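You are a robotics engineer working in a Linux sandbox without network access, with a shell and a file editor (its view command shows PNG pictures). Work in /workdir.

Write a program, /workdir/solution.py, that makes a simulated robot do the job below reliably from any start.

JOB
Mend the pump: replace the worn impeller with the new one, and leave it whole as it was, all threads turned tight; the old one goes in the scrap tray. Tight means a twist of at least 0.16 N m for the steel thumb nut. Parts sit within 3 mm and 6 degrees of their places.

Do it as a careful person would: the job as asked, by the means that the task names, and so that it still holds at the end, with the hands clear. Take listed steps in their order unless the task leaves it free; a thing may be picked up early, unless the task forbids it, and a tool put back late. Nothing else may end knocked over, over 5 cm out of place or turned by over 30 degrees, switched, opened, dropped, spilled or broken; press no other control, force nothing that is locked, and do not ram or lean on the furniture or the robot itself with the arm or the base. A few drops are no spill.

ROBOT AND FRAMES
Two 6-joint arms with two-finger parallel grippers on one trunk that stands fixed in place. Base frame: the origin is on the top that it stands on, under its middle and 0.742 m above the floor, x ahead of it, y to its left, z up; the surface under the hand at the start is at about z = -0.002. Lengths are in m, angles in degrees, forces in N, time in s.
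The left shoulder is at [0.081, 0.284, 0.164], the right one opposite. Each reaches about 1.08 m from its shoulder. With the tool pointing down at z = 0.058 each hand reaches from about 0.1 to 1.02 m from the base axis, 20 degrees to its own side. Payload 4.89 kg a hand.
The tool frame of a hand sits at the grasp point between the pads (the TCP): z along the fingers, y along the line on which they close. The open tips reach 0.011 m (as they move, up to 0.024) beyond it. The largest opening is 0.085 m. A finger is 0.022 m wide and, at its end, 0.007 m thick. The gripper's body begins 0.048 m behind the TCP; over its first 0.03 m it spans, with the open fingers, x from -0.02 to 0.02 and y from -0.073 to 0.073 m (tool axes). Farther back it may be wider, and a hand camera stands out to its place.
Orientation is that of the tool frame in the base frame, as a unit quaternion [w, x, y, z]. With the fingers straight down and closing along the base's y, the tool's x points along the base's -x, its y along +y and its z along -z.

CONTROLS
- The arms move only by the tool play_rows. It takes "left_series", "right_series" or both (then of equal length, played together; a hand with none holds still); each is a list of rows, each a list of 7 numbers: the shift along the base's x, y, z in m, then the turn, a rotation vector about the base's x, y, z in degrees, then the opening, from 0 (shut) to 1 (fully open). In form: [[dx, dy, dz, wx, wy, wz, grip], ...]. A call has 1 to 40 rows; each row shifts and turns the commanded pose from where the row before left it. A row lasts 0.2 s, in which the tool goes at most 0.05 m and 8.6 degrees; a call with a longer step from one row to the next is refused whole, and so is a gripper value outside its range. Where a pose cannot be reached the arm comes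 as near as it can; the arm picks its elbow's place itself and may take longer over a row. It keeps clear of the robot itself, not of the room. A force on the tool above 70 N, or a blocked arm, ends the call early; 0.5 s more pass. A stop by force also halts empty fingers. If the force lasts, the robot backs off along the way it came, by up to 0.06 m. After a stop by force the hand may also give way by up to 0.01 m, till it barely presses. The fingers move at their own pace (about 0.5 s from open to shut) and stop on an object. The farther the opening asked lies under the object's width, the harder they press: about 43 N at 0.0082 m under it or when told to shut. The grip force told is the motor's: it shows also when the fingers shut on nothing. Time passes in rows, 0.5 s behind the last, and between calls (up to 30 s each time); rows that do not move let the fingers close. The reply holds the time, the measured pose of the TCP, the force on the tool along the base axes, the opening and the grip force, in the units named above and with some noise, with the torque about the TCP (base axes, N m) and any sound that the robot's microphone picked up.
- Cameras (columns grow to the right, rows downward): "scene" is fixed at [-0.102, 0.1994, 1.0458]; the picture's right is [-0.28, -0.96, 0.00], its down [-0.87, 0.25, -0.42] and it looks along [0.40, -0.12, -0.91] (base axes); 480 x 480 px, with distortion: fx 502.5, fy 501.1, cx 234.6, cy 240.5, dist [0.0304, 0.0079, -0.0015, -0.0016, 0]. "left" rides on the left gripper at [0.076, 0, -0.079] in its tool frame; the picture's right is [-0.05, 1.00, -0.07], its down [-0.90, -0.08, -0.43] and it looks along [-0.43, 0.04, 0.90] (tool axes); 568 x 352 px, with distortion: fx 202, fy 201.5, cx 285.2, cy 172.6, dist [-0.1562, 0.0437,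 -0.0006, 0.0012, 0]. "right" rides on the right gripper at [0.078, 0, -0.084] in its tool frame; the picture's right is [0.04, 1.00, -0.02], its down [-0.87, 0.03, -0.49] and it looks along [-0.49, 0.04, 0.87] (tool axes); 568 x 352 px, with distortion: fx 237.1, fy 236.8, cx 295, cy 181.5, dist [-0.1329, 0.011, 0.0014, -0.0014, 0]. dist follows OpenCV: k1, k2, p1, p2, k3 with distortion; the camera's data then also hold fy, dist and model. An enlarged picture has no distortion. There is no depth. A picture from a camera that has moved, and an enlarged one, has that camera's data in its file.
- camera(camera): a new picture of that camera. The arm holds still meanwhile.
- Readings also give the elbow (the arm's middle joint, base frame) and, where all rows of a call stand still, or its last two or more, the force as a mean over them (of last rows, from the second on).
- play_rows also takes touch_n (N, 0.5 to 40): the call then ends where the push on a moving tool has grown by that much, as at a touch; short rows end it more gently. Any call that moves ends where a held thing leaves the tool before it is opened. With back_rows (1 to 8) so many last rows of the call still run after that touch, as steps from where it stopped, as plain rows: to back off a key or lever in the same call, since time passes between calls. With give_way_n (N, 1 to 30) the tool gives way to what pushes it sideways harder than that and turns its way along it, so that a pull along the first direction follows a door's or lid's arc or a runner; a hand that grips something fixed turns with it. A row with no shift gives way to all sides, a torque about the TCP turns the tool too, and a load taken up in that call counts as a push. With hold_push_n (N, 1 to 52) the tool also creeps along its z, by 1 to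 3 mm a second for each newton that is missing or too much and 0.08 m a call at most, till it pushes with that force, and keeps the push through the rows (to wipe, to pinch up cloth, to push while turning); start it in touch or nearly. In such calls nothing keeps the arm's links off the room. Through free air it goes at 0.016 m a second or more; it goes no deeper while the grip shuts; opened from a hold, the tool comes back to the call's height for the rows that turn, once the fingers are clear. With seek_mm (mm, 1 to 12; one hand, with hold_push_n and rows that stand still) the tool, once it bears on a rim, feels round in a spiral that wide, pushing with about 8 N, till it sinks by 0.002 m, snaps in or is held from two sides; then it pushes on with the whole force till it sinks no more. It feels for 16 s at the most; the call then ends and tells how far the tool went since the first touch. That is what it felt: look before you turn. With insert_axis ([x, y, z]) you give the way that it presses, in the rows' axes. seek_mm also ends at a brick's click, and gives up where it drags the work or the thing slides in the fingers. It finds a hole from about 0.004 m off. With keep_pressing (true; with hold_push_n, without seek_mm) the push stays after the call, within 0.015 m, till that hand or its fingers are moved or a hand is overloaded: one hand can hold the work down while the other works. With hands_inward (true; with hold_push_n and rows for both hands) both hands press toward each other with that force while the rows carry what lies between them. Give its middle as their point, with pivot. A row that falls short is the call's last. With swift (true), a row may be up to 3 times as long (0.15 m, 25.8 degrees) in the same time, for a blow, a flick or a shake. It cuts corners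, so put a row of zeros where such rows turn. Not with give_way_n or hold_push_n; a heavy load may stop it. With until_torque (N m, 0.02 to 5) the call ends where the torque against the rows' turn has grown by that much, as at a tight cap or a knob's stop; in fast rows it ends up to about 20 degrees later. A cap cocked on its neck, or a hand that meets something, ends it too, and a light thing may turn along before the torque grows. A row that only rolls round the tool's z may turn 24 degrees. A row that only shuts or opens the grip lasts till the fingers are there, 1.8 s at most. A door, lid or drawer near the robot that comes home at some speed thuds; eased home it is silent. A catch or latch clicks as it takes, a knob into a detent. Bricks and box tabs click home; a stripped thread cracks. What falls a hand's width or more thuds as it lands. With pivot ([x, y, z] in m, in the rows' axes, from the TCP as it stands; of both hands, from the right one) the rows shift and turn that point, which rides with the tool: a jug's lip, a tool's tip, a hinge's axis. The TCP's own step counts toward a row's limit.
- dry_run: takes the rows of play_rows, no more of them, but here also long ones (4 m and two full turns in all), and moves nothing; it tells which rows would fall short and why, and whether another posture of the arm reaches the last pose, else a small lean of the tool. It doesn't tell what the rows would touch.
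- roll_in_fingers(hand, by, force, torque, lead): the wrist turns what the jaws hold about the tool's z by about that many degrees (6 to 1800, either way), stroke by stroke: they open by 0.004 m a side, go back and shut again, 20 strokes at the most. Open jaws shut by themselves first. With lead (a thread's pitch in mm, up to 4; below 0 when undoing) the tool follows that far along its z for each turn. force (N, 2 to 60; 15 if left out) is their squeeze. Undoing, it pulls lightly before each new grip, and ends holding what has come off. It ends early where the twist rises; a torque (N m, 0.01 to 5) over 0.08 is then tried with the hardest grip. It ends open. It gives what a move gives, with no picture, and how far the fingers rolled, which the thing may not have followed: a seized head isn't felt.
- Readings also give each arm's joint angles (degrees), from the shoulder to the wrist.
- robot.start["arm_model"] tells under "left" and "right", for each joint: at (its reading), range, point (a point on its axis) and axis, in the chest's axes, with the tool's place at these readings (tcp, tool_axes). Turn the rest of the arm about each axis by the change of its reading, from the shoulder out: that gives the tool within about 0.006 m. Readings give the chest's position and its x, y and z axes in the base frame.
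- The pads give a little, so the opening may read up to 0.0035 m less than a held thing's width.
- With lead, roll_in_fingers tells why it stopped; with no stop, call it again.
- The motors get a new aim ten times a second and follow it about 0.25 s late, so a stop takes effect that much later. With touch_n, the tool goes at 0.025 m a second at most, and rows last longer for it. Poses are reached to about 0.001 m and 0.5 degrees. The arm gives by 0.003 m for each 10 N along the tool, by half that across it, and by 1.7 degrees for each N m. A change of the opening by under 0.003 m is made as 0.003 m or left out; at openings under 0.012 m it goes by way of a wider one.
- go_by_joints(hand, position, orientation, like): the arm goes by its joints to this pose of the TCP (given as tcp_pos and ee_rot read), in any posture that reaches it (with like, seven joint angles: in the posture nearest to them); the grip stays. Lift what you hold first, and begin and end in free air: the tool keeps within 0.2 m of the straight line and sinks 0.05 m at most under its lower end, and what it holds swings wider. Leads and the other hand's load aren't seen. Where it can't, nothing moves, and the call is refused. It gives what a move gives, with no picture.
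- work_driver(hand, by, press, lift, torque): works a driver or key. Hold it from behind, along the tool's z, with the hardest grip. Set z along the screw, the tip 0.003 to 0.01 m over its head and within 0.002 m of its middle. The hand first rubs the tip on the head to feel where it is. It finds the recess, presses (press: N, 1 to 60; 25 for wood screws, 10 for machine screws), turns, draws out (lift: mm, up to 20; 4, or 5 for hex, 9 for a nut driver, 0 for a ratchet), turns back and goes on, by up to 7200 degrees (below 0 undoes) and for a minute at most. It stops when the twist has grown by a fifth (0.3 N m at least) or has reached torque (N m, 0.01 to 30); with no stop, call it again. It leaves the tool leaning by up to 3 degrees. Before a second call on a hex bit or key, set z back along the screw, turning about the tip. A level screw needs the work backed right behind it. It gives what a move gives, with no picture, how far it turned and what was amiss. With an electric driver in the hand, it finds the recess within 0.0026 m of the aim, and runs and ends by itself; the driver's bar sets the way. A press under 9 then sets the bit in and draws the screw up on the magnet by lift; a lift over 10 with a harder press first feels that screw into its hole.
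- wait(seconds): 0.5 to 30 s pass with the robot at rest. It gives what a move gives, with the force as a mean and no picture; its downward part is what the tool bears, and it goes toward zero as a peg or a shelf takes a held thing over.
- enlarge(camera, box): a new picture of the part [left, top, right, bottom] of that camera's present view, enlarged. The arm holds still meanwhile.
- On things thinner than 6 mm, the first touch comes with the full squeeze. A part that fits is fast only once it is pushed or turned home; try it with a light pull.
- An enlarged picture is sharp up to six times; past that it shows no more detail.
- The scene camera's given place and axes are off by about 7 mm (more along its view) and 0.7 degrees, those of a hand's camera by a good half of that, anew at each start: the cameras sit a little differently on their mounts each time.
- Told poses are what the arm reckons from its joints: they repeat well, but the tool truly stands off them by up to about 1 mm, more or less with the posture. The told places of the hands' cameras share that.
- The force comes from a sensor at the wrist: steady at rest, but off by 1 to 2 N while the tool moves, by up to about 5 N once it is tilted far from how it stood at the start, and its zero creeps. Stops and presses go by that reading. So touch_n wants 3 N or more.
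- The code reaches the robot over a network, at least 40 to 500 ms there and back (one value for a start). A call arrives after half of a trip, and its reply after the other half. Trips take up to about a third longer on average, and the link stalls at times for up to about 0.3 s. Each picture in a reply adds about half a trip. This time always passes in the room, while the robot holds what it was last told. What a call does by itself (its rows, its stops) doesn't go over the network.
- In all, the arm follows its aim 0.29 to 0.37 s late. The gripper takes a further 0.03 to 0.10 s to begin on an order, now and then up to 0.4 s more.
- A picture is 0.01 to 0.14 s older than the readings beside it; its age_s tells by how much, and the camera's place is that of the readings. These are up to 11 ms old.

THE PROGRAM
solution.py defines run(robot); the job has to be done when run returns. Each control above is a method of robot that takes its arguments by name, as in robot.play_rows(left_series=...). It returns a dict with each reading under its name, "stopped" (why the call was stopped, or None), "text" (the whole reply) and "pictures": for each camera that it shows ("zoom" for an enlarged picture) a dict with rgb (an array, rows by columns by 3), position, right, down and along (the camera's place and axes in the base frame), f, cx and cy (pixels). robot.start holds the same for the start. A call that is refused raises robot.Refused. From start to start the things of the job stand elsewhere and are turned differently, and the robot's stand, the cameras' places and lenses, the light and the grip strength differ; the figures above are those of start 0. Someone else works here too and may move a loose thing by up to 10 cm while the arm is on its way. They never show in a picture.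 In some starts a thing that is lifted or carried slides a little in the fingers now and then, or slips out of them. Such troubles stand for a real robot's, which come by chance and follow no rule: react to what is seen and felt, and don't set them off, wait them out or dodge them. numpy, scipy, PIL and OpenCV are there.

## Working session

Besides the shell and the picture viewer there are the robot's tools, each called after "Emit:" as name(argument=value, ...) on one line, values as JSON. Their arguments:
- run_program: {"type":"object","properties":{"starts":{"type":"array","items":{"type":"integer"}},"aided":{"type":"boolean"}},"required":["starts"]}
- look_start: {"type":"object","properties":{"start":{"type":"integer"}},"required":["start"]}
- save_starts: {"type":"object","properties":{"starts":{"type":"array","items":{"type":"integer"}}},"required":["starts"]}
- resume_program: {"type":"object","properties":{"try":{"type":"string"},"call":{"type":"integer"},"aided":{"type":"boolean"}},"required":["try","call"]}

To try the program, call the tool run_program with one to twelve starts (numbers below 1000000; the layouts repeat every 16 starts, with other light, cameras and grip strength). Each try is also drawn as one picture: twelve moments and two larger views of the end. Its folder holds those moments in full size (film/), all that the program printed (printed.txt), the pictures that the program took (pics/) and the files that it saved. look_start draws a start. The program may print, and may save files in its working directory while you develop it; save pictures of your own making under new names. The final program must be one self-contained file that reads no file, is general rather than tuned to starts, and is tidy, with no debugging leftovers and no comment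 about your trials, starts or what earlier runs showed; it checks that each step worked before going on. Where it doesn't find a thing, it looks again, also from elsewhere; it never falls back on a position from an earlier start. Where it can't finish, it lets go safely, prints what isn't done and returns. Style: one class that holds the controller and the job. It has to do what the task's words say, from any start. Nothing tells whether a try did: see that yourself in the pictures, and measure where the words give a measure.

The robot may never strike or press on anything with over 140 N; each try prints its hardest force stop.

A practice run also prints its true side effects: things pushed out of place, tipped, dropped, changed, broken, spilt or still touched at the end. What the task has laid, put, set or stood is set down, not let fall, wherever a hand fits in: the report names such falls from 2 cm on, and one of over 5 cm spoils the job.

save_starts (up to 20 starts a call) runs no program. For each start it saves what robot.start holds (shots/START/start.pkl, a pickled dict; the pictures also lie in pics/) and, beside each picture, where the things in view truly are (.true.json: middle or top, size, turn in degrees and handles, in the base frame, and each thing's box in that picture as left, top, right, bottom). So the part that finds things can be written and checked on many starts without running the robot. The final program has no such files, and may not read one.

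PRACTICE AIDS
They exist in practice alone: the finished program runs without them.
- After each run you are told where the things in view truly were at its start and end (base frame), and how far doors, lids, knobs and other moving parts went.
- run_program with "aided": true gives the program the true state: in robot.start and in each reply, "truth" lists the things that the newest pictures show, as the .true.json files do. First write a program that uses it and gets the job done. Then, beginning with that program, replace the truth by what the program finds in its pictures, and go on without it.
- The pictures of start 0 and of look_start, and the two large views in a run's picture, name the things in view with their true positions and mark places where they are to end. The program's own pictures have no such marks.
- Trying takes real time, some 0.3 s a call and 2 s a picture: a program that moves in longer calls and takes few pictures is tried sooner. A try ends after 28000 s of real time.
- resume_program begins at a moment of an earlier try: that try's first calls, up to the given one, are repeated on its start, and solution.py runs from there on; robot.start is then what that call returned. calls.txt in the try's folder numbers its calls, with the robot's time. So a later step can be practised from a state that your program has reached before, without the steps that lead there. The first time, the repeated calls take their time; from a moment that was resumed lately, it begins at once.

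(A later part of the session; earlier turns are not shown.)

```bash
        self.settle(shifted(entry, UP * 0.002), step=0.004)
        home = entry[2] - (tip - self.bench - part.seat)
        self.lower(home - 0.004, 5, step=0.0008)
        if self.pose()[2] > entry[2] - 0.003:
            self.play(still=10, hold_push_n=push, seek_mm=3)
            self.relax()
        if self.pose()[2] > entry[2] - 0.003:
            raise RuntimeError(f"the {part.name} does not go on")
        self.lower(home - 0.012, push)
        self.relax()

    def press_home(self, part, opening, push):
        """Presses on a part's top with the fingertips."""
        pose = pose_at(at_height(self.axis, part.top[2] + tip_reach(opening) + 0.003), self.pose()[3])
        self.grip(opening)
        self.settle(pose, step=0.004)
        self.lower(pose[2] - 0.012, 5)
        self.play(still=15, hold_push_n=push)
        part.top = at_height(self.axis, self.pose()[2] - tip_reach(opening))
        self.relax()
        self.move(shifted(self.pose(), UP * 0.02), step=0.01)

    def fit_impeller(self, part):
        self.pick_up(part)
        yaw = self.grip_yaws(part, self.pump_yaw + 30)[0]
        self.slip_over(part, self.axis, self.height(SHAFT_TOP) + part.height, yaw, 22)
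        self.let_go("pump")
        self.press_home(part, 0.009, 48)
        self.sight(part)

    def fit_cap(self, part):
        self.pick_up(part)
        self.slip_over(part, self.axis, self.height(SHAFT_TOP) + part.height, self.grip_yaws(part, self.pump_yaw)[0], 12)
        self.let_go("pump")
        self.press_home(part, 0.002, 52)
        self.sight(part)

    def fit_housing(self, part):
        self.pick_up(part)
        yaw = self.outward(70) + wrap(self.pump_yaw - part.twist - self.outward(70))
        self.slip_over(part, self.axis, self.height(STUD_TOP + EAR_DEPTH + 0.005), yaw, 15)
        self.let_go("pump")
        self.sight(part)

    def fit_nut(self, nut, stud):
        self.pick_up(nut)
        self.slip_over(nut, stud, self.height(STUD_TOP) + nut.height, self.sweep()[1], 6)
        nut.top, nut.place, self.held = at_height(stud, self.held_top()[2]), "pump", None
        self.tighten(nut)
        self.sight(nut)

    def tighten(self, nut):
        nut.top = at_height(nut.top, self.bench + nut.seat)
        pose = self.grip_pose(nut, self.sweep()[1])
        for _ in range(6):
            if "torque asked" in self.roll(1, 20, TIGHT_NM):
                self.move(shifted(self.pose(), UP * 0.03), step=0.012)
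                return
            self.settle(at_height(pose, max(self.pose()[2], pose[2])))
        raise RuntimeError(f"the {nut.name} does not tighten")

    # ------------------------------------------------------------ the job

    def mend(self):
        self.hand = "left"
        self.change_hand()
        housing = self.measure_pump()
        nuts = [self.add_part("thumb nut", "nut", "pump") for _ in self.studs]
        for nut, stud in zip(nuts, self.studs):
            nut.top = stud
        cap = self.add_part("shaft cap", "cap", "pump")
        worn = self.add_part("worn impeller", "impeller", "pump")
        new = self.add_part("new impeller", "impeller", "unseen")
        self.find(new)
        for nut in nuts:
            self.unscrew(nut)
            self.put_aside()
        for part in (housing, cap):
            self.pull_off(part)
            self.put_aside()
        self.pull_off(worn)
        self.scrap()
        self.fit_impeller(new)
        self.fit_cap(cap)
        self.fit_housing(housing)
        for nut, stud in zip(nuts, self.studs):
            self.fit_nut(nut, stud)
        self.stand_back()


def run(robot):
    PumpRepair(robot).mend()
E
cat > harness.py <<'E'


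# ======================= development harness =======================
import pickle as _pk, traceback as _tb, time as _time, sys as _sys, functools as _ft, inspect as _insp
np.set_printoptions(precision=4, suppress=True, linewidth=200)
_LOG = []; _PICS = []; _STATE = dict(n=0, t=0, T={}, depth=0)
def _log(*a): _LOG.append('%4d %6.1f ' % (_STATE['n'], _STATE['t']) + ' ' * _STATE['depth'] + ' '.join(str(x) for x in a))
def _brief(x):
    if isinstance(x, SimpleNamespace):
        if hasattr(x, 'name'): return f'<{x.name} {x.place} {x.top} y{x.yaw:.1f}>'
        if hasattr(x, 'score'): return f'<face s{x.score:.2f} f{x.fit:.2f} z{x.size:.4f} {x.centre}>'
    if isinstance(x, dict): return '<pic>'
    if isinstance(x, (tuple, list)): return '(' + ', '.join(_brief(y) for y in x[:6]) + ')'
    if isinstance(x, np.ndarray): return str(x).replace('\n', '') if x.size < 20 else '<arr>'
    if isinstance(x, (float, np.floating)): return '%.4f' % x
    return str(x)[:120]
class _Spy:
    def __init__(s, r): s._r = r; s.start = r.start; s.Refused = r.Refused; s.job = None
    def __getattr__(s, name):
        f = getattr(s._r, name)
        def g(**k):
            r = f(**k); _STATE['n'] += 1; _STATE['t'] = r.get('time_s', _STATE['t']); h = s.job.hand
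            ex = [l.split('; the commanded')[0].replace(' (%s hand)' % h, '').replace('the force on the tool changed by as much as was asked', 'touch') for l in r['text'].split('\n') if l and not l.startswith(('left_', 'right_', 'left joints', 'right joints', 'chest', 'time_s'))]
            if name in ('enlarge', 'camera'):
                p = dict(list(r['pictures'].values())[0]); p['rgb'] = cv2.imencode('.png', p['rgb'])[1]
                _PICS.append(dict(n=_STATE['n'], pic=p, err=s.job.mount_error[h].copy(), pose=s.job.pose(), hand=h, truth=r.get('truth'), tag=[fr.function for fr in _insp.stack(0)[1:12] if fr.function not in ('w', 'snap', 'look')], scale=s.job.scale))
                d = {}
                for o in r.get('truth') or []:
                    if 'centre' in o and o['name'] != 'leaflet': d.setdefault(o['name'], []).append((tuple(o['centre']), o['yaw'], o['tilt']))
                for n, v in d.items():
                    old = _STATE['T'].setdefault(n, [])
                    for o in v:
                        if o not in old[-6:]: old.append(o); _log('  TRUE', n, *o, 'rel', ((np.array(o[0]) - s.job.pose()[:3]) * 1e3).round(1))
            elif name == 'dry_run':
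                if 'short' in r['text']: _log('  . dry', r['text'][:130])
            else:
                o = {a: b for a, b in k.items() if not a.endswith('_series') and a != 'hand'}
                _log('  .', name[:4], len(k.get(h + '_series', [])), o or '', s.job.__class__.pose(SimpleNamespace(readings=r, hand=h))[:4], 'F', r[h + '_force'], 'Tz', r[h + '_wrist_torque'][2], 'o', r[h + '_opening'], 'g', r[h + '_grasp_force'], ex or '')
            return r
        return g
def _wrap(f, name, enter):
    @_ft.wraps(f)
    def w(*a, **k):
        args = ', '.join(_brief(x) for x in a if not isinstance(x, PumpRepair))
        if enter: _log('>', name, args); _STATE['depth'] += 1
        try: r = f(*a, **k)
        except Exception as e:
            _STATE['depth'] -= enter; _log('!!', name, repr(e)); raise
        _STATE['depth'] -= enter
        parts = [_brief(x) for x in a if isinstance(x, SimpleNamespace) and hasattr(x, 'name')]
        if r is not None or parts: _log('<', name, _brief(r) if r is not None else '', *parts[:1] if enter else '')
        return r
    return w
_QUIET = set('__init__ call pose opening force outward rows path play check_hold move settle grip lower reaches height obstacles clearance route travel snap look eye_pose pictures empty_at sweep grip_yaws grip_pose holding_pose held_top add_part now_holding roll face_of'.split()) | set(globals().get('_MORE_QUIET', []))
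for _n, _f in list(vars(PumpRepair).items()):
    if _insp.isfunction(_f) and _n not in _QUIET and not _insp.isgeneratorfunction(_f): setattr(PumpRepair, _n, _wrap(_f, _n, 1))
for _n in [n for n in list(globals()) if n.startswith('find_') or n in ('fit_mount', 'fit_held')]: globals()[_n] = _wrap(globals()[_n], _n, 0)
def print(*a): _log('PRINT', *a)
def run(robot):
    spy = _Spy(robot); t0 = _time.process_time(); w0 = _time.time()
    job = spy.job = PumpRepair(spy)
    try: globals().get('_experiment', PumpRepair.mend)(job)
    except Exception: _log(_tb.format_exc()); _sys.stdout.write(_tb.format_exc().strip().split('\n')[-1][:150] + '\n')
    _log('cpu', _time.process_time() - t0, 'wall', _time.time() - w0)
    _sys.stdout.write('\n'.join(l[:140] for l in _LOG if 'PRINT' in l)[-500:])
    open('log.txt', 'w').write('\n'.join(_LOG) + '\n')
    _pk.dump(dict(log=_PICS), open('d.pkl', 'wb'))
E
cat > ../mk.sh <<'E'
#!/bin/sh
cd /workdir && cat my/sol.py my/harness.py $@ > solution.py && python3 -c "import solution"
E
chmod +x ../mk.sh; ../mk.sh; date
```

```text
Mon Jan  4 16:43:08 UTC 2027
```

Emit:
run_program(starts=[2,1], aided=true)

```text
start 2: the program ran to its end; ended at 417 s after 125 calls; force stops 0; side effects: dp nut2 is still touched; picture: runs/013_start2/film.png
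truly, at the start (base frame, m): new impeller middle [0.306, -0.07, 0.007], turned 92.0 degrees; pump housing middle [0.202, 0.042, 0.1], turned -94.0 degrees; shaft cap middle [0.202, 0.042, 0.092], turned -94.0 degrees; steel thumb nut middle [0.253, 0.038, 0.115], turned 126.0 degrees; steel thumb nut middle [0.179, 0.089, 0.114], turned -94.0 degrees; steel thumb nut middle [0.172, -0.001, 0.114], turned 114.0 degrees; worn impeller middle [0.202, 0.042, 0.078], turned -94.0 degrees; scrap top [0.138, -0.171, 0.004], turned -97.0 degrees; leaflet middle [0.498, -0.001, 0.141], turned -92.0 degrees
truly, at the end (base frame, m): new impeller middle [0.306, -0.07, 0.007], turned 92.0 degrees; pump housing middle [0.202, 0.042, 0.1], turned -94.0 degrees; shaft cap middle [0.202, 0.042, 0.092], turned -94.0 degrees; steel thumb nut middle [0.253, 0.038, 0.115], turned 126.0 degrees; steel thumb nut middle [0.255, -0.122, 0.006], turned -87.0 degrees; steel thumb nut middle [0.172, -0.001, 0.144], turned 78.0 degrees; worn impeller middle [0.202, 0.042, 0.078], turned -94.0 degrees; scrap top [0.138, -0.171, 0.004], turned -97.0 degrees; scrap tray middle [0.138, -0.171, 0.015], turned -97.0 degrees; leaflet middle [0.498, -0.001, 0.141], turned -92.0 degrees
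RuntimeError: there is no room to set the thumb nut down

start 1: the program ran to its end; ended at 409 s after 129 calls; force stops 0; side effects: dp nut2 is still touched; picture: runs/013_start1/film.png
truly, at the start (base frame, m): new impeller middle [0.348, 0.12, 0.004], turned 42.0 degrees; pump housing middle [0.189, 0.136, 0.1], turned -93.0 degrees; shaft cap middle [0.188, 0.136, 0.092], turned -93.0 degrees; steel thumb nut middle [0.242, 0.132, 0.114], turned -93.0 degrees; steel thumb nut middle [0.164, 0.184, 0.114], turned -93.0 degrees; steel thumb nut middle [0.159, 0.091, 0.114], turned -93.0 degrees; worn impeller middle [0.188, 0.136, 0.077], turned -93.0 degrees; scrap top [0.055, -0.148, 0.001], turned -54.0 degrees; leaflet middle [0.525, 0.164, 0.139], turned -96.0 degrees
truly, at the end (base frame, m): new impeller middle [0.348, 0.12, 0.004], turned 42.0 degrees; pump housing middle [0.189, 0.136, 0.1], turned -93.0 degrees; steel thumb nut middle [0.242, 0.132, 0.114], turned -93.0 degrees; steel thumb nut middle [0.296, 0.253, 0.003], turned 176.0 degrees; steel thumb nut middle [0.159, 0.091, 0.144], turned -18.0 degrees; scrap top [0.055, -0.148, 0.001], turned -54.0 degrees; scrap tray middle [0.055, -0.148, 0.012], turned -54.0 degrees; leaflet middle [0.525, 0.164, 0.139], turned -96.0 degrees
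RuntimeError: there is no room to set the thumb nut down
```

```bash
cd /workdir && wc -l my/sol.py my/harness.py && sed -n 1,420p my/sol.py
```

```text
 1088 my/sol.py
   67 my/harness.py
 1155 total
"""Mends the drain pump: strips it, swaps the impeller and builds it up again.

A pose is [x, y, z, yaw, lean x, lean y]: the TCP in m, the bearing of the tool's x axis (the
camera's side) and a level rotation vector that leans the tool out of the vertical, in degrees.
The sizes of the pump's parts are nominal, and are scaled by the measured circle of its studs.
"""
from types import SimpleNamespace

import cv2
import numpy as np
from scipy import ndimage, optimize
from scipy.spatial.transform import Rotation

UP = np.array([0.0, 0.0, 1.0])
SIDE = {"left": 1, "right": -1}
WIDEST = 0.085

STUD_CIRCLE = 0.055
STUD_TOP = 0.1275
SHAFT_TOP = 0.099
EAR_DEPTH = 0.0298
EAR_HOLE = [(0.0033, 0, 0)]
VANE_DEPTH = 0.002
THREAD_PITCH_MM = 0.8
THREAD_LENGTH = 0.0043
TIGHT_NM = 0.24
TRAY_HALF = np.array([0.065, 0.055])
TRAY_RIM = 0.03
TRAY_FLOOR = 0.004

# radius and height: outline; width: where it is gripped; depth: of the fingertips under its top;
# seat: its top over the bench when fitted; flats: angle between two ways to grip it;
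# rings: edges of its top face as (radius, side on which the face ends, number of knurls).
SHAPES = {
    "nut": dict(radius=0.012, height=0.0138, width=0.0228, depth=0.0113, seat=0.1275, flats=20,
                rings=[(0.00405, -1, 0), (0.011, 1, 18)]),
    "housing": dict(radius=0.068, height=0.074, width=0.0306, depth=0.024, seat=0.1435, flats=120,
                    rings=[(0.012, 0, 0)]),
    "cap": dict(radius=0.008, height=0.0138, width=0.0155, depth=0.012, seat=0.1045, flats=30,
                rings=[(0.0077, 1, 0)]),
    "impeller": dict(radius=0.0225, height=0.016, width=0.0442, depth=0.0138, seat=0.0905, flats=60,
                     rings=[(0.0033, 0, 0), (0.00675, 0, 0)]),
}

CELL = 0.003
CELLS = np.stack(np.meshgrid(np.arange(-0.15, 0.7, CELL), np.arange(-0.66, 0.66, CELL), indexing="ij"), -1)

# Where the camera stands and what it looks at in a survey; y counts toward the hand's own side.
SURVEY = [((0.34, 0.33), (0.30, 0.42)), ((0.30, 0.27), (0.22, 0.25)), ((0.17, 0.17), (0.20, 0.15)),
          ((0.32, 0.10), (0.25, 0.02)), ((0.17, 0.00), (0.20, -0.08)), ((0.32, -0.05), (0.25, -0.16)),
          ((0.20, -0.07), (0.22, -0.32))]


# ---------------------------------------------------------------- geometry

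def bearing(angle):
    """Level unit vectors at the given angles."""
    angle = np.radians(angle)
    return np.stack([np.cos(angle), np.sin(angle), 0 * angle], -1)


def angle_of(vector):
    return np.degrees(np.arctan2(vector[1], vector[0]))


def wrap(angle, period=360):
    return (angle + period / 2) % period - period / 2


def apart(a, b):
    """Level distance between points."""
    return np.linalg.norm(np.asarray(a)[..., :2] - np.asarray(b)[..., :2], axis=-1)


def pose_at(point, yaw, nod=0.0):
    """A pose whose fingers swing toward the camera's side by nod."""
    return np.array([*point, yaw, *(nod * bearing(yaw - 90)[:2])], float)


def shifted(pose, shift):
    return pose + np.r_[shift, 0, 0, 0]


def at_height(place, z):
    return np.r_[place[:2], z, place[3:]]


def axes_of(pose):
    upright = np.column_stack([bearing(pose[3]), bearing(pose[3] - 90), -UP])
    return Rotation.from_rotvec([pose[4], pose[5], 0], degrees=True).as_matrix() @ upright


def tip_reach(opening):
    """How far the fingertips stand beyond the TCP."""
    return np.sqrt(0.057 ** 2 - (opening / 2 - 0.0062) ** 2) - 0.033


def hand_points(pose, opening):
    """Points on the underside of the gripper and its camera."""
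    inner = opening / 2
    # x from, x to, |y| from, |y| to, distance back from the fingertips
    slabs = [(-0.011, 0.011, inner, inner + 0.008, 0.0), (-0.011, 0.011, inner, inner + 0.014, 0.018),
             (-0.014, 0.014, inner, inner + 0.034, 0.036), (-0.02, 0.02, 0, inner + 0.04, 0.045),
             (-0.02, 0.02, 0, 0.073, 0.068), (-0.033, 0.033, 0, 0.04, 0.088),
             (-0.052, 0.056, 0, 0.04, 0.108), (0.056, 0.108, 0, 0.024, 0.088)]
    points = [(x, side * y, tip_reach(opening) - back)
              for x0, x1, y0, y1, back in slabs for side in (-1, 1)
              for x in np.linspace(x0, x1, 2 + int((x1 - x0) / 0.01))
              for y in np.linspace(y0, y1, 2 + int((y1 - y0) / 0.01))]
    return pose[:3] + np.array(points) @ axes_of(pose).T


def cells_at(z):
    return np.dstack([CELLS, np.full(CELLS.shape[:2], z)])


def read_map(chart, points):
    index = np.round((np.asarray(points)[..., :2] - CELLS[0, 0]) / CELL).astype(int)
    index = np.clip(index, 0, np.array(chart.shape) - 1)
    return chart[index[..., 0], index[..., 1]]


def disc(radius):
    return cv2.getStructuringElement(cv2.MORPH_ELLIPSE, (2 * int(round(radius)) + 1,) * 2)


def outside_tray(points, centre, yaw):
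    """How far points lie outside the tray's outline; below zero inside it."""
    offset = np.asarray(points)[..., :2] - centre[:2]
    return (np.abs(offset @ bearing(np.array([yaw, yaw + 90]))[:, :2].T) - TRAY_HALF).max(-1)


def meeting_point(rays):
    """The point nearest to rays given as (eye, point on the ray)."""
    left, right = np.zeros((3, 3)), np.zeros(3)
    for eye, point in rays:
        way = point - eye
        across = (np.eye(3) - np.outer(way, way) / (way @ way)) / (way @ way)
        left, right = left + across, right + across @ eye
    return np.linalg.solve(left, right)


# ---------------------------------------------------------------- pictures

def camera_axes(picture):
    return np.column_stack([picture["right"], picture["down"], picture["along"]])


def seen_from(picture, position, axes):
    return dict(picture, position=position, right=axes[:, 0], down=axes[:, 1], along=axes[:, 2])


def in_frame(picture, origin, axes):
    """The picture with its camera's place given in another frame."""
    return seen_from(picture, axes.T @ (picture["position"] - origin), axes.T @ camera_axes(picture))


def remounted(picture, error):
    """The picture with its camera shifted and turned, in its own axes, by a mounting error."""
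    axes = camera_axes(picture)
    return seen_from(picture, picture["position"] + axes @ error[:3],
                     axes @ Rotation.from_rotvec(error[3:]).as_matrix())


def project(picture, points):
    """Pixels of points; those that the lens cannot show land far outside the picture."""
    local = (np.asarray(points, float) - picture["position"]) @ camera_axes(picture)
    depth = np.maximum(local[..., 2], 1e-6)
    x, y = local[..., 0] / depth, local[..., 1] / depth
    k1, k2, p1, p2, k3 = picture.get("dist", np.zeros(5))
    r2 = np.minimum(x * x + y * y, 1.7)
    gain = 1 + r2 * (k1 + r2 * (k2 + r2 * k3))
    x, y = np.clip(x, -9, 9), np.clip(y, -9, 9)
    u = x * gain + 2 * p1 * x * y + p2 * (r2 + 2 * x * x)
    v = y * gain + 2 * p2 * x * y + p1 * (r2 + 2 * y * y)
    return np.stack([picture["cx"] + picture["f"] * u, picture["cy"] + picture.get("fy", picture["f"]) * v], -1)


def sample(image, picture, points, border=cv2.BORDER_CONSTANT):
    pixels = project(picture, points).astype(np.float32)
    return cv2.remap(np.float32(image), pixels[..., 0], pixels[..., 1], cv2.INTER_LINEAR, borderMode=border)


def in_view(picture, points, margin=0):
    pixels = project(picture, points)
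    return ((pixels >= margin) & (pixels <= np.array(picture["rgb"].shape[1::-1]) - 1 - margin)).all(-1)


def pixel_size(picture, point):
    return float((point - picture["position"]) @ picture["along"] / picture["f"])


def level_grid(centre, half, step):
    ticks = np.arange(-np.ceil(half / step), np.ceil(half / step) + 1) * step
    x, y = np.meshgrid(ticks, ticks, indexing="ij")
    return np.dstack([x, y, 0 * x]) + centre


def correlate(image, kernel):
    return cv2.filter2D(np.float32(image), -1, np.float32(kernel), borderType=cv2.BORDER_CONSTANT)


def log_colours(picture):
    return np.log(cv2.GaussianBlur(np.float32(picture["rgb"]), (0, 0), 1.2) + 6)


def tones(picture, blur):
    return cv2.GaussianBlur(np.sqrt(np.float32(picture["rgb"]) + 8), (0, 0), blur)


def redness(picture):
    colours = log_colours(picture)
    return np.clip(1.5 * (colours[..., 0] - colours[..., 1] - 0.3), 0, 1)


def bench_masks(pictures):
    """For each picture, the pixels that show the bare green bench."""
    green = np.float32([-0.7, 1, -0.3])
    middle = level_grid([0.24, 0, 0], 0.45, 0.008)[40:-40]
    tints = []
    for picture in pictures:
        colours = log_colours(picture)
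        probes = sample(colours, picture, middle)[in_view(picture, middle)]
        order = np.argsort(probes @ green)
        tints.append(colours - np.median(probes[order[int(0.6 * len(order)):]], 0))
    greys = np.concatenate([tint[tint[..., 1] > -0.3] @ green for tint in tints])
    grey = np.median(np.append(greys[(greys < -0.11) & (greys > -0.4)], -0.2))
    masks = []
    for tint in tints:
        paleness = tint @ green / grey
        possible = (tint[..., 1] > -1.3) & (tint[..., 1] - tint[..., 2] > -0.25)
        smooth = ndimage.gaussian_gradient_magnitude(tint[..., 1], 1) < 0.025
        sure = ndimage.binary_opening(possible & (paleness < 0.45), iterations=2)
        likely = ndimage.binary_opening(possible & smooth & (paleness < 0.7), iterations=2)
        masks.append(ndimage.binary_propagation(sure, mask=sure | likely))
    return masks


def find_tray(pictures, z):
    """Score, middle and yaw of the red tray whose rim is at height z."""
    cells = cells_at(z)
    count = sum(in_view(picture, cells) for picture in pictures)
    red = sum(sample(redness(picture), picture, cells) for picture in pictures) / np.maximum(count, 1)
    patch = level_grid(np.zeros(3), 0.11, CELL)
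    best = (-1.0, None, 0)
    for yaw in range(0, 180, 5):
        outside = outside_tray(patch, np.zeros(2), yaw)
        inner, outer = (outside < 0) & (outside > -0.025), (outside > 0) & (outside < 0.015)
        score = correlate(red, inner / inner.sum() - outer / outer.sum())
        at = np.unravel_index(score.argmax(), score.shape)
        if score[at] > best[0]:
            best = (score[at], cells[at], yaw)
    return best


def edge_field(picture, centre, half, step):
    """Edges on a level patch, as complex numbers of at most unit size at twice the gradient's angle."""
    grid = level_grid(centre, half, step)
    image = tones(picture, max(0.7, 0.6 * step / pixel_size(picture, centre)))
    patch = sample(image, picture, grid, cv2.BORDER_REPLICATE)
    doubled = (((cv2.Scharr(patch, -1, 0, 1) + 1j * cv2.Scharr(patch, -1, 1, 0)) / 32) ** 2).mean(2)
    return grid, doubled / (np.abs(doubled) + 0.15 ** 2)


def ring_score(field, radius):
    """For each place of an edge field, how much of a circle is seen around it."""
    ticks = np.arange(-int(radius + 4), int(radius + 4) + 1.0)
    offset = ticks[:, None] + 1j * ticks
    weight = np.exp(-0.5 * ((np.abs(offset) - radius) / 0.8) ** 2)
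    kernel = weight / weight.sum() * np.exp(2j * np.angle(offset))
    return correlate(field.real, kernel.real) + correlate(field.imag, kernel.imag)


def rings_score(field, radii):
    scores = [ring_score(field, radius) for radius in radii]
    return (np.mean(scores, 0) + np.min(scores, 0)) / 2


def find_face(picture, guess, rings, scale, reach, spread=0.04):
    """Finds a level face with the given rings within reach of a guess, at the height of the guess."""
    radii = scale * np.array([ring[0] for ring in rings])
    step = max(min(radii.min() / 14, 0.0003), 0.8 * pixel_size(picture, guess))
    grid, field = edge_field(picture, guess, reach + 1.3 * radii.max(), step)
    best = (-1.0, guess, 1.0)
    for size in 1 + np.linspace(-spread, spread, 1 + 2 * int(np.ceil(spread * radii.max() / step))):
        score = np.where(apart(grid, guess) <= reach, rings_score(field, radii * size / step), -1)
        at = np.unravel_index(score.argmax(), score.shape)
        if score[at] > best[0]:
            best = (score[at], grid[at], size)
    centre, fitted, fit = fit_face(picture, best[1], rings, radii * best[2])
    return SimpleNamespace(score=best[0], fit=fit, centre=centre, size=fitted.sum() / radii.sum(),
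                           ray=(picture["position"], centre))


def fit_face(picture, centre, rings, radii):
    """Fits rings to the edges near them; gives their middle, their radii and the share that fits."""
    pixel = pixel_size(picture, centre)
    image = tones(picture, 0.7)
    angles = np.arange(0.0, 360.0, 2.0)
    outward = bearing(angles)
    for band in (0.0006 + 1.5 * pixel, 0.0004 + pixel):
        terms, offsets = [], []
        for k, (_, side, knurls) in enumerate(rings):
            along = (side or 1) * np.arange(-band - pixel, band + pixel, pixel / 4)
            points = centre + outward[:, None] * (radii[k] + along)[:, None]
            profile = sample(image, picture, points, cv2.BORDER_REPLICATE)
            slope = ndimage.gaussian_filter1d(profile, 2, axis=1, order=1, mode="nearest")
            slope = 4 * np.sqrt((slope ** 2).mean(2))
            floor = np.maximum(0.1, (0.2 if side else 0.95) * slope[:, 1:-1].max(1, keepdims=True))
            peak = (slope[:, 1:-1] >= slope[:, :-2]) & (slope[:, 1:-1] > slope[:, 2:]) & (slope[:, 1:-1] > floor)
            term = np.zeros((len(angles), 2 + 3 * len(rings)))
            term[:, :2], term[:, 2 + 3 * k] = outward[:, :2], 1
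            if knurls:
                term[:, 3 + 3 * k:5 + 3 * k] = bearing(knurls * angles)[:, :2]
            terms.append(term[peak.any(1)])
            offsets.append(along[1:-1][peak.argmax(1)][peak.any(1)])
        terms, offsets = np.vstack(terms), np.concatenate(offsets)
        weight = np.ones(len(offsets))
        for width in (band, band / 2, 1.5 * pixel, pixel, pixel):
            weighted = terms.T * weight ** 2
            change = np.linalg.solve(weighted @ terms + 0.5 * np.eye(len(weighted)), weighted @ offsets)
            weight = np.clip(1 - ((offsets - terms @ change) / max(width, 0.0002)) ** 2, 0, 1)
        centre, radii = centre + np.r_[change[:2], 0], radii + change[2::3]
    return centre, radii, weight.sum() / len(angles) / len(rings)


def read_field(field, offsets):
    """Values of a square patch at offsets from its middle, in cells."""
    index = np.moveaxis(offsets[..., :2], -1, 0) + (len(field) - 1) / 2
    return ndimage.map_coordinates(field, index, order=1)


def find_vanes(picture, top, scale):
    """Score and bearing of the six vanes of an impeller."""
    step = max(0.0002, 0.8 * pixel_size(picture, top))
    _, field = edge_field(picture, top - UP * VANE_DEPTH * scale, 0.025 * scale, step)
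    angles = np.arange(0.0, 360.0, 0.5)
    spokes = bearing(angles) * np.linspace(0.009, 0.021, 25)[:, None, None]
    flanks = [read_field(field, (spokes + side * 0.001 * bearing(angles + 90)) * scale / step) for side in (-1, 1)]
    score = -(np.mean(flanks, (0, 1)) * np.exp(-2j * np.radians(angles))).real.reshape(6, -1).mean(0)
    return score.max(), angles[score.argmax()]


def find_ears(picture, top, scale):
    """Score of the three holes of a loose housing, and the bearing of the one opposite its outlet."""
    step = max(0.0003, 0.8 * pixel_size(picture, top))
    _, field = edge_field(picture, top - UP * EAR_DEPTH * scale, 0.063 * scale, step)
    holes = ndimage.maximum_filter(ring_score(field, EAR_HOLE[0][0] * scale / step), int(0.003 / step) | 1)
    angles = np.arange(0.0, 360.0, 0.25)
    score = read_field(holes, bearing(angles) * STUD_CIRCLE * scale / step).reshape(3, -1).mean(0)
    score = ndimage.gaussian_filter1d(score, 4, mode="wrap")
    return score.max(), ear_opposite_outlet(picture, top, scale, angles[score.argmax()])


def ear_opposite_outlet(picture, top, scale, ear):
    colours = log_colours(picture)
    deck = top + scale * (0.025 * bearing(np.arange(0, 360, 10.0)) - UP * EAR_DEPTH)
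    plastic = np.median(sample(colours, picture, deck[None])[0], 0)
    ears = ear + np.array([0, 120, 240])
    pipes = top - scale * (bearing(ears)[:, None] * np.linspace(0.046, 0.058, 12)[:, None] + UP * 0.043)
    unlike = np.median(sample(colours, picture, pipes), 1) - plastic
    return wrap(ears[(np.abs(unlike[:, 1]) + 4 * np.abs(unlike[:, 0] - unlike[:, 1])).argmin()])


def find_nuts(picture, guess):
    """Score and rough places of three nuts that stand evenly round a middle near the guess."""
    step = max(0.0005, 0.8 * pixel_size(picture, guess))
    grid, field = edge_field(picture, guess, 0.1, step)
    middles = level_grid(np.zeros(3), 0.021, 0.0015).reshape(-1, 1, 1, 3)
    spokes = STUD_CIRCLE * bearing(np.arange(0, 360, 1.5).reshape(3, -1))
    best = (-1.0, None)
    for size in np.arange(0.82, 1.25, 0.025):
        nuts = rings_score(field, [ring[0] * size / step for ring in SHAPES["nut"]["rings"]])
        places = middles + spokes * size
        score = read_field(ndimage.maximum_filter(nuts, 3), places / step).mean(1)
        middle, turn = np.unravel_index(score.argmax(), score.shape)
        if score.max() > best[0]:
            best = (score.max(), guess + places[middle, :, turn])
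    return best


def fit_mount(sightings, places):
    """The camera's mounting error and the places that best explain (index, picture, point) sightings."""
    index = np.array([sighting[0] for sighting in sightings])
    eyes = np.array([picture["position"] for _, picture, _ in sightings])
    axes = np.array([camera_axes(picture) for _, picture, _ in sightings])
    local = np.array([sighting[2] for sighting in sightings])

    def misfit(x):
        ways = np.einsum("nij,nj->ni", axes, Rotation.from_rotvec(x[3:6]).apply(local))
        offsets = x[6:].reshape(-1, 3)[index] - eyes - axes @ x[:3]
        misses = (ways * offsets[:, 2:] / ways[:, 2:] - offsets)[:, :2]
        return np.r_[misses.ravel() / 1e-4, x[:3] / 0.005, x[3:6] / 0.01, (x[6:] - places.ravel()) / 0.03]

    result = optimize.least_squares(misfit, np.r_[np.zeros(6), places.ravel()], loss="soft_l1", x_scale=1e-3)
    return result.x[:6], result.x[6:].reshape(-1, 3), np.median(np.abs(result.fun[:2 * len(index)])) * 1e-4


class PumpRepair:
    """The controller and the job.

    A LookupError means that a thing is not where it was thought to be, so that the step can be
    tried anew; a RuntimeError ends the job.
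    """

    def __init__(self, robot):
        self.robot = robot
        self.readings = dict(robot.start)
        self.hand = "right"
        self.aim = {hand: self.pose(hand) for hand in SIDE}
        self.jaws = {hand: WIDEST for hand in SIDE}
        self.base = {hand: np.array(robot.start["arm_model"][hand]["point"][0]) for hand in SIDE}
        self.lens = {hand: in_frame(robot.start["pictures"][hand], self.aim[hand][:3], axes_of(self.aim[hand]))
                     for hand in SIDE}
        self.mount_error = {hand: np.zeros(6) for hand in SIDE}
        self.idle_force = np.zeros(3)
        self.views = []
        self.terrain = np.full(CELLS.shape[:2], 0.3, np.float32)
        self.bare = np.zeros(CELLS.shape[:2], bool)
        self.bench, self.scale = 0.0, 1.0
```

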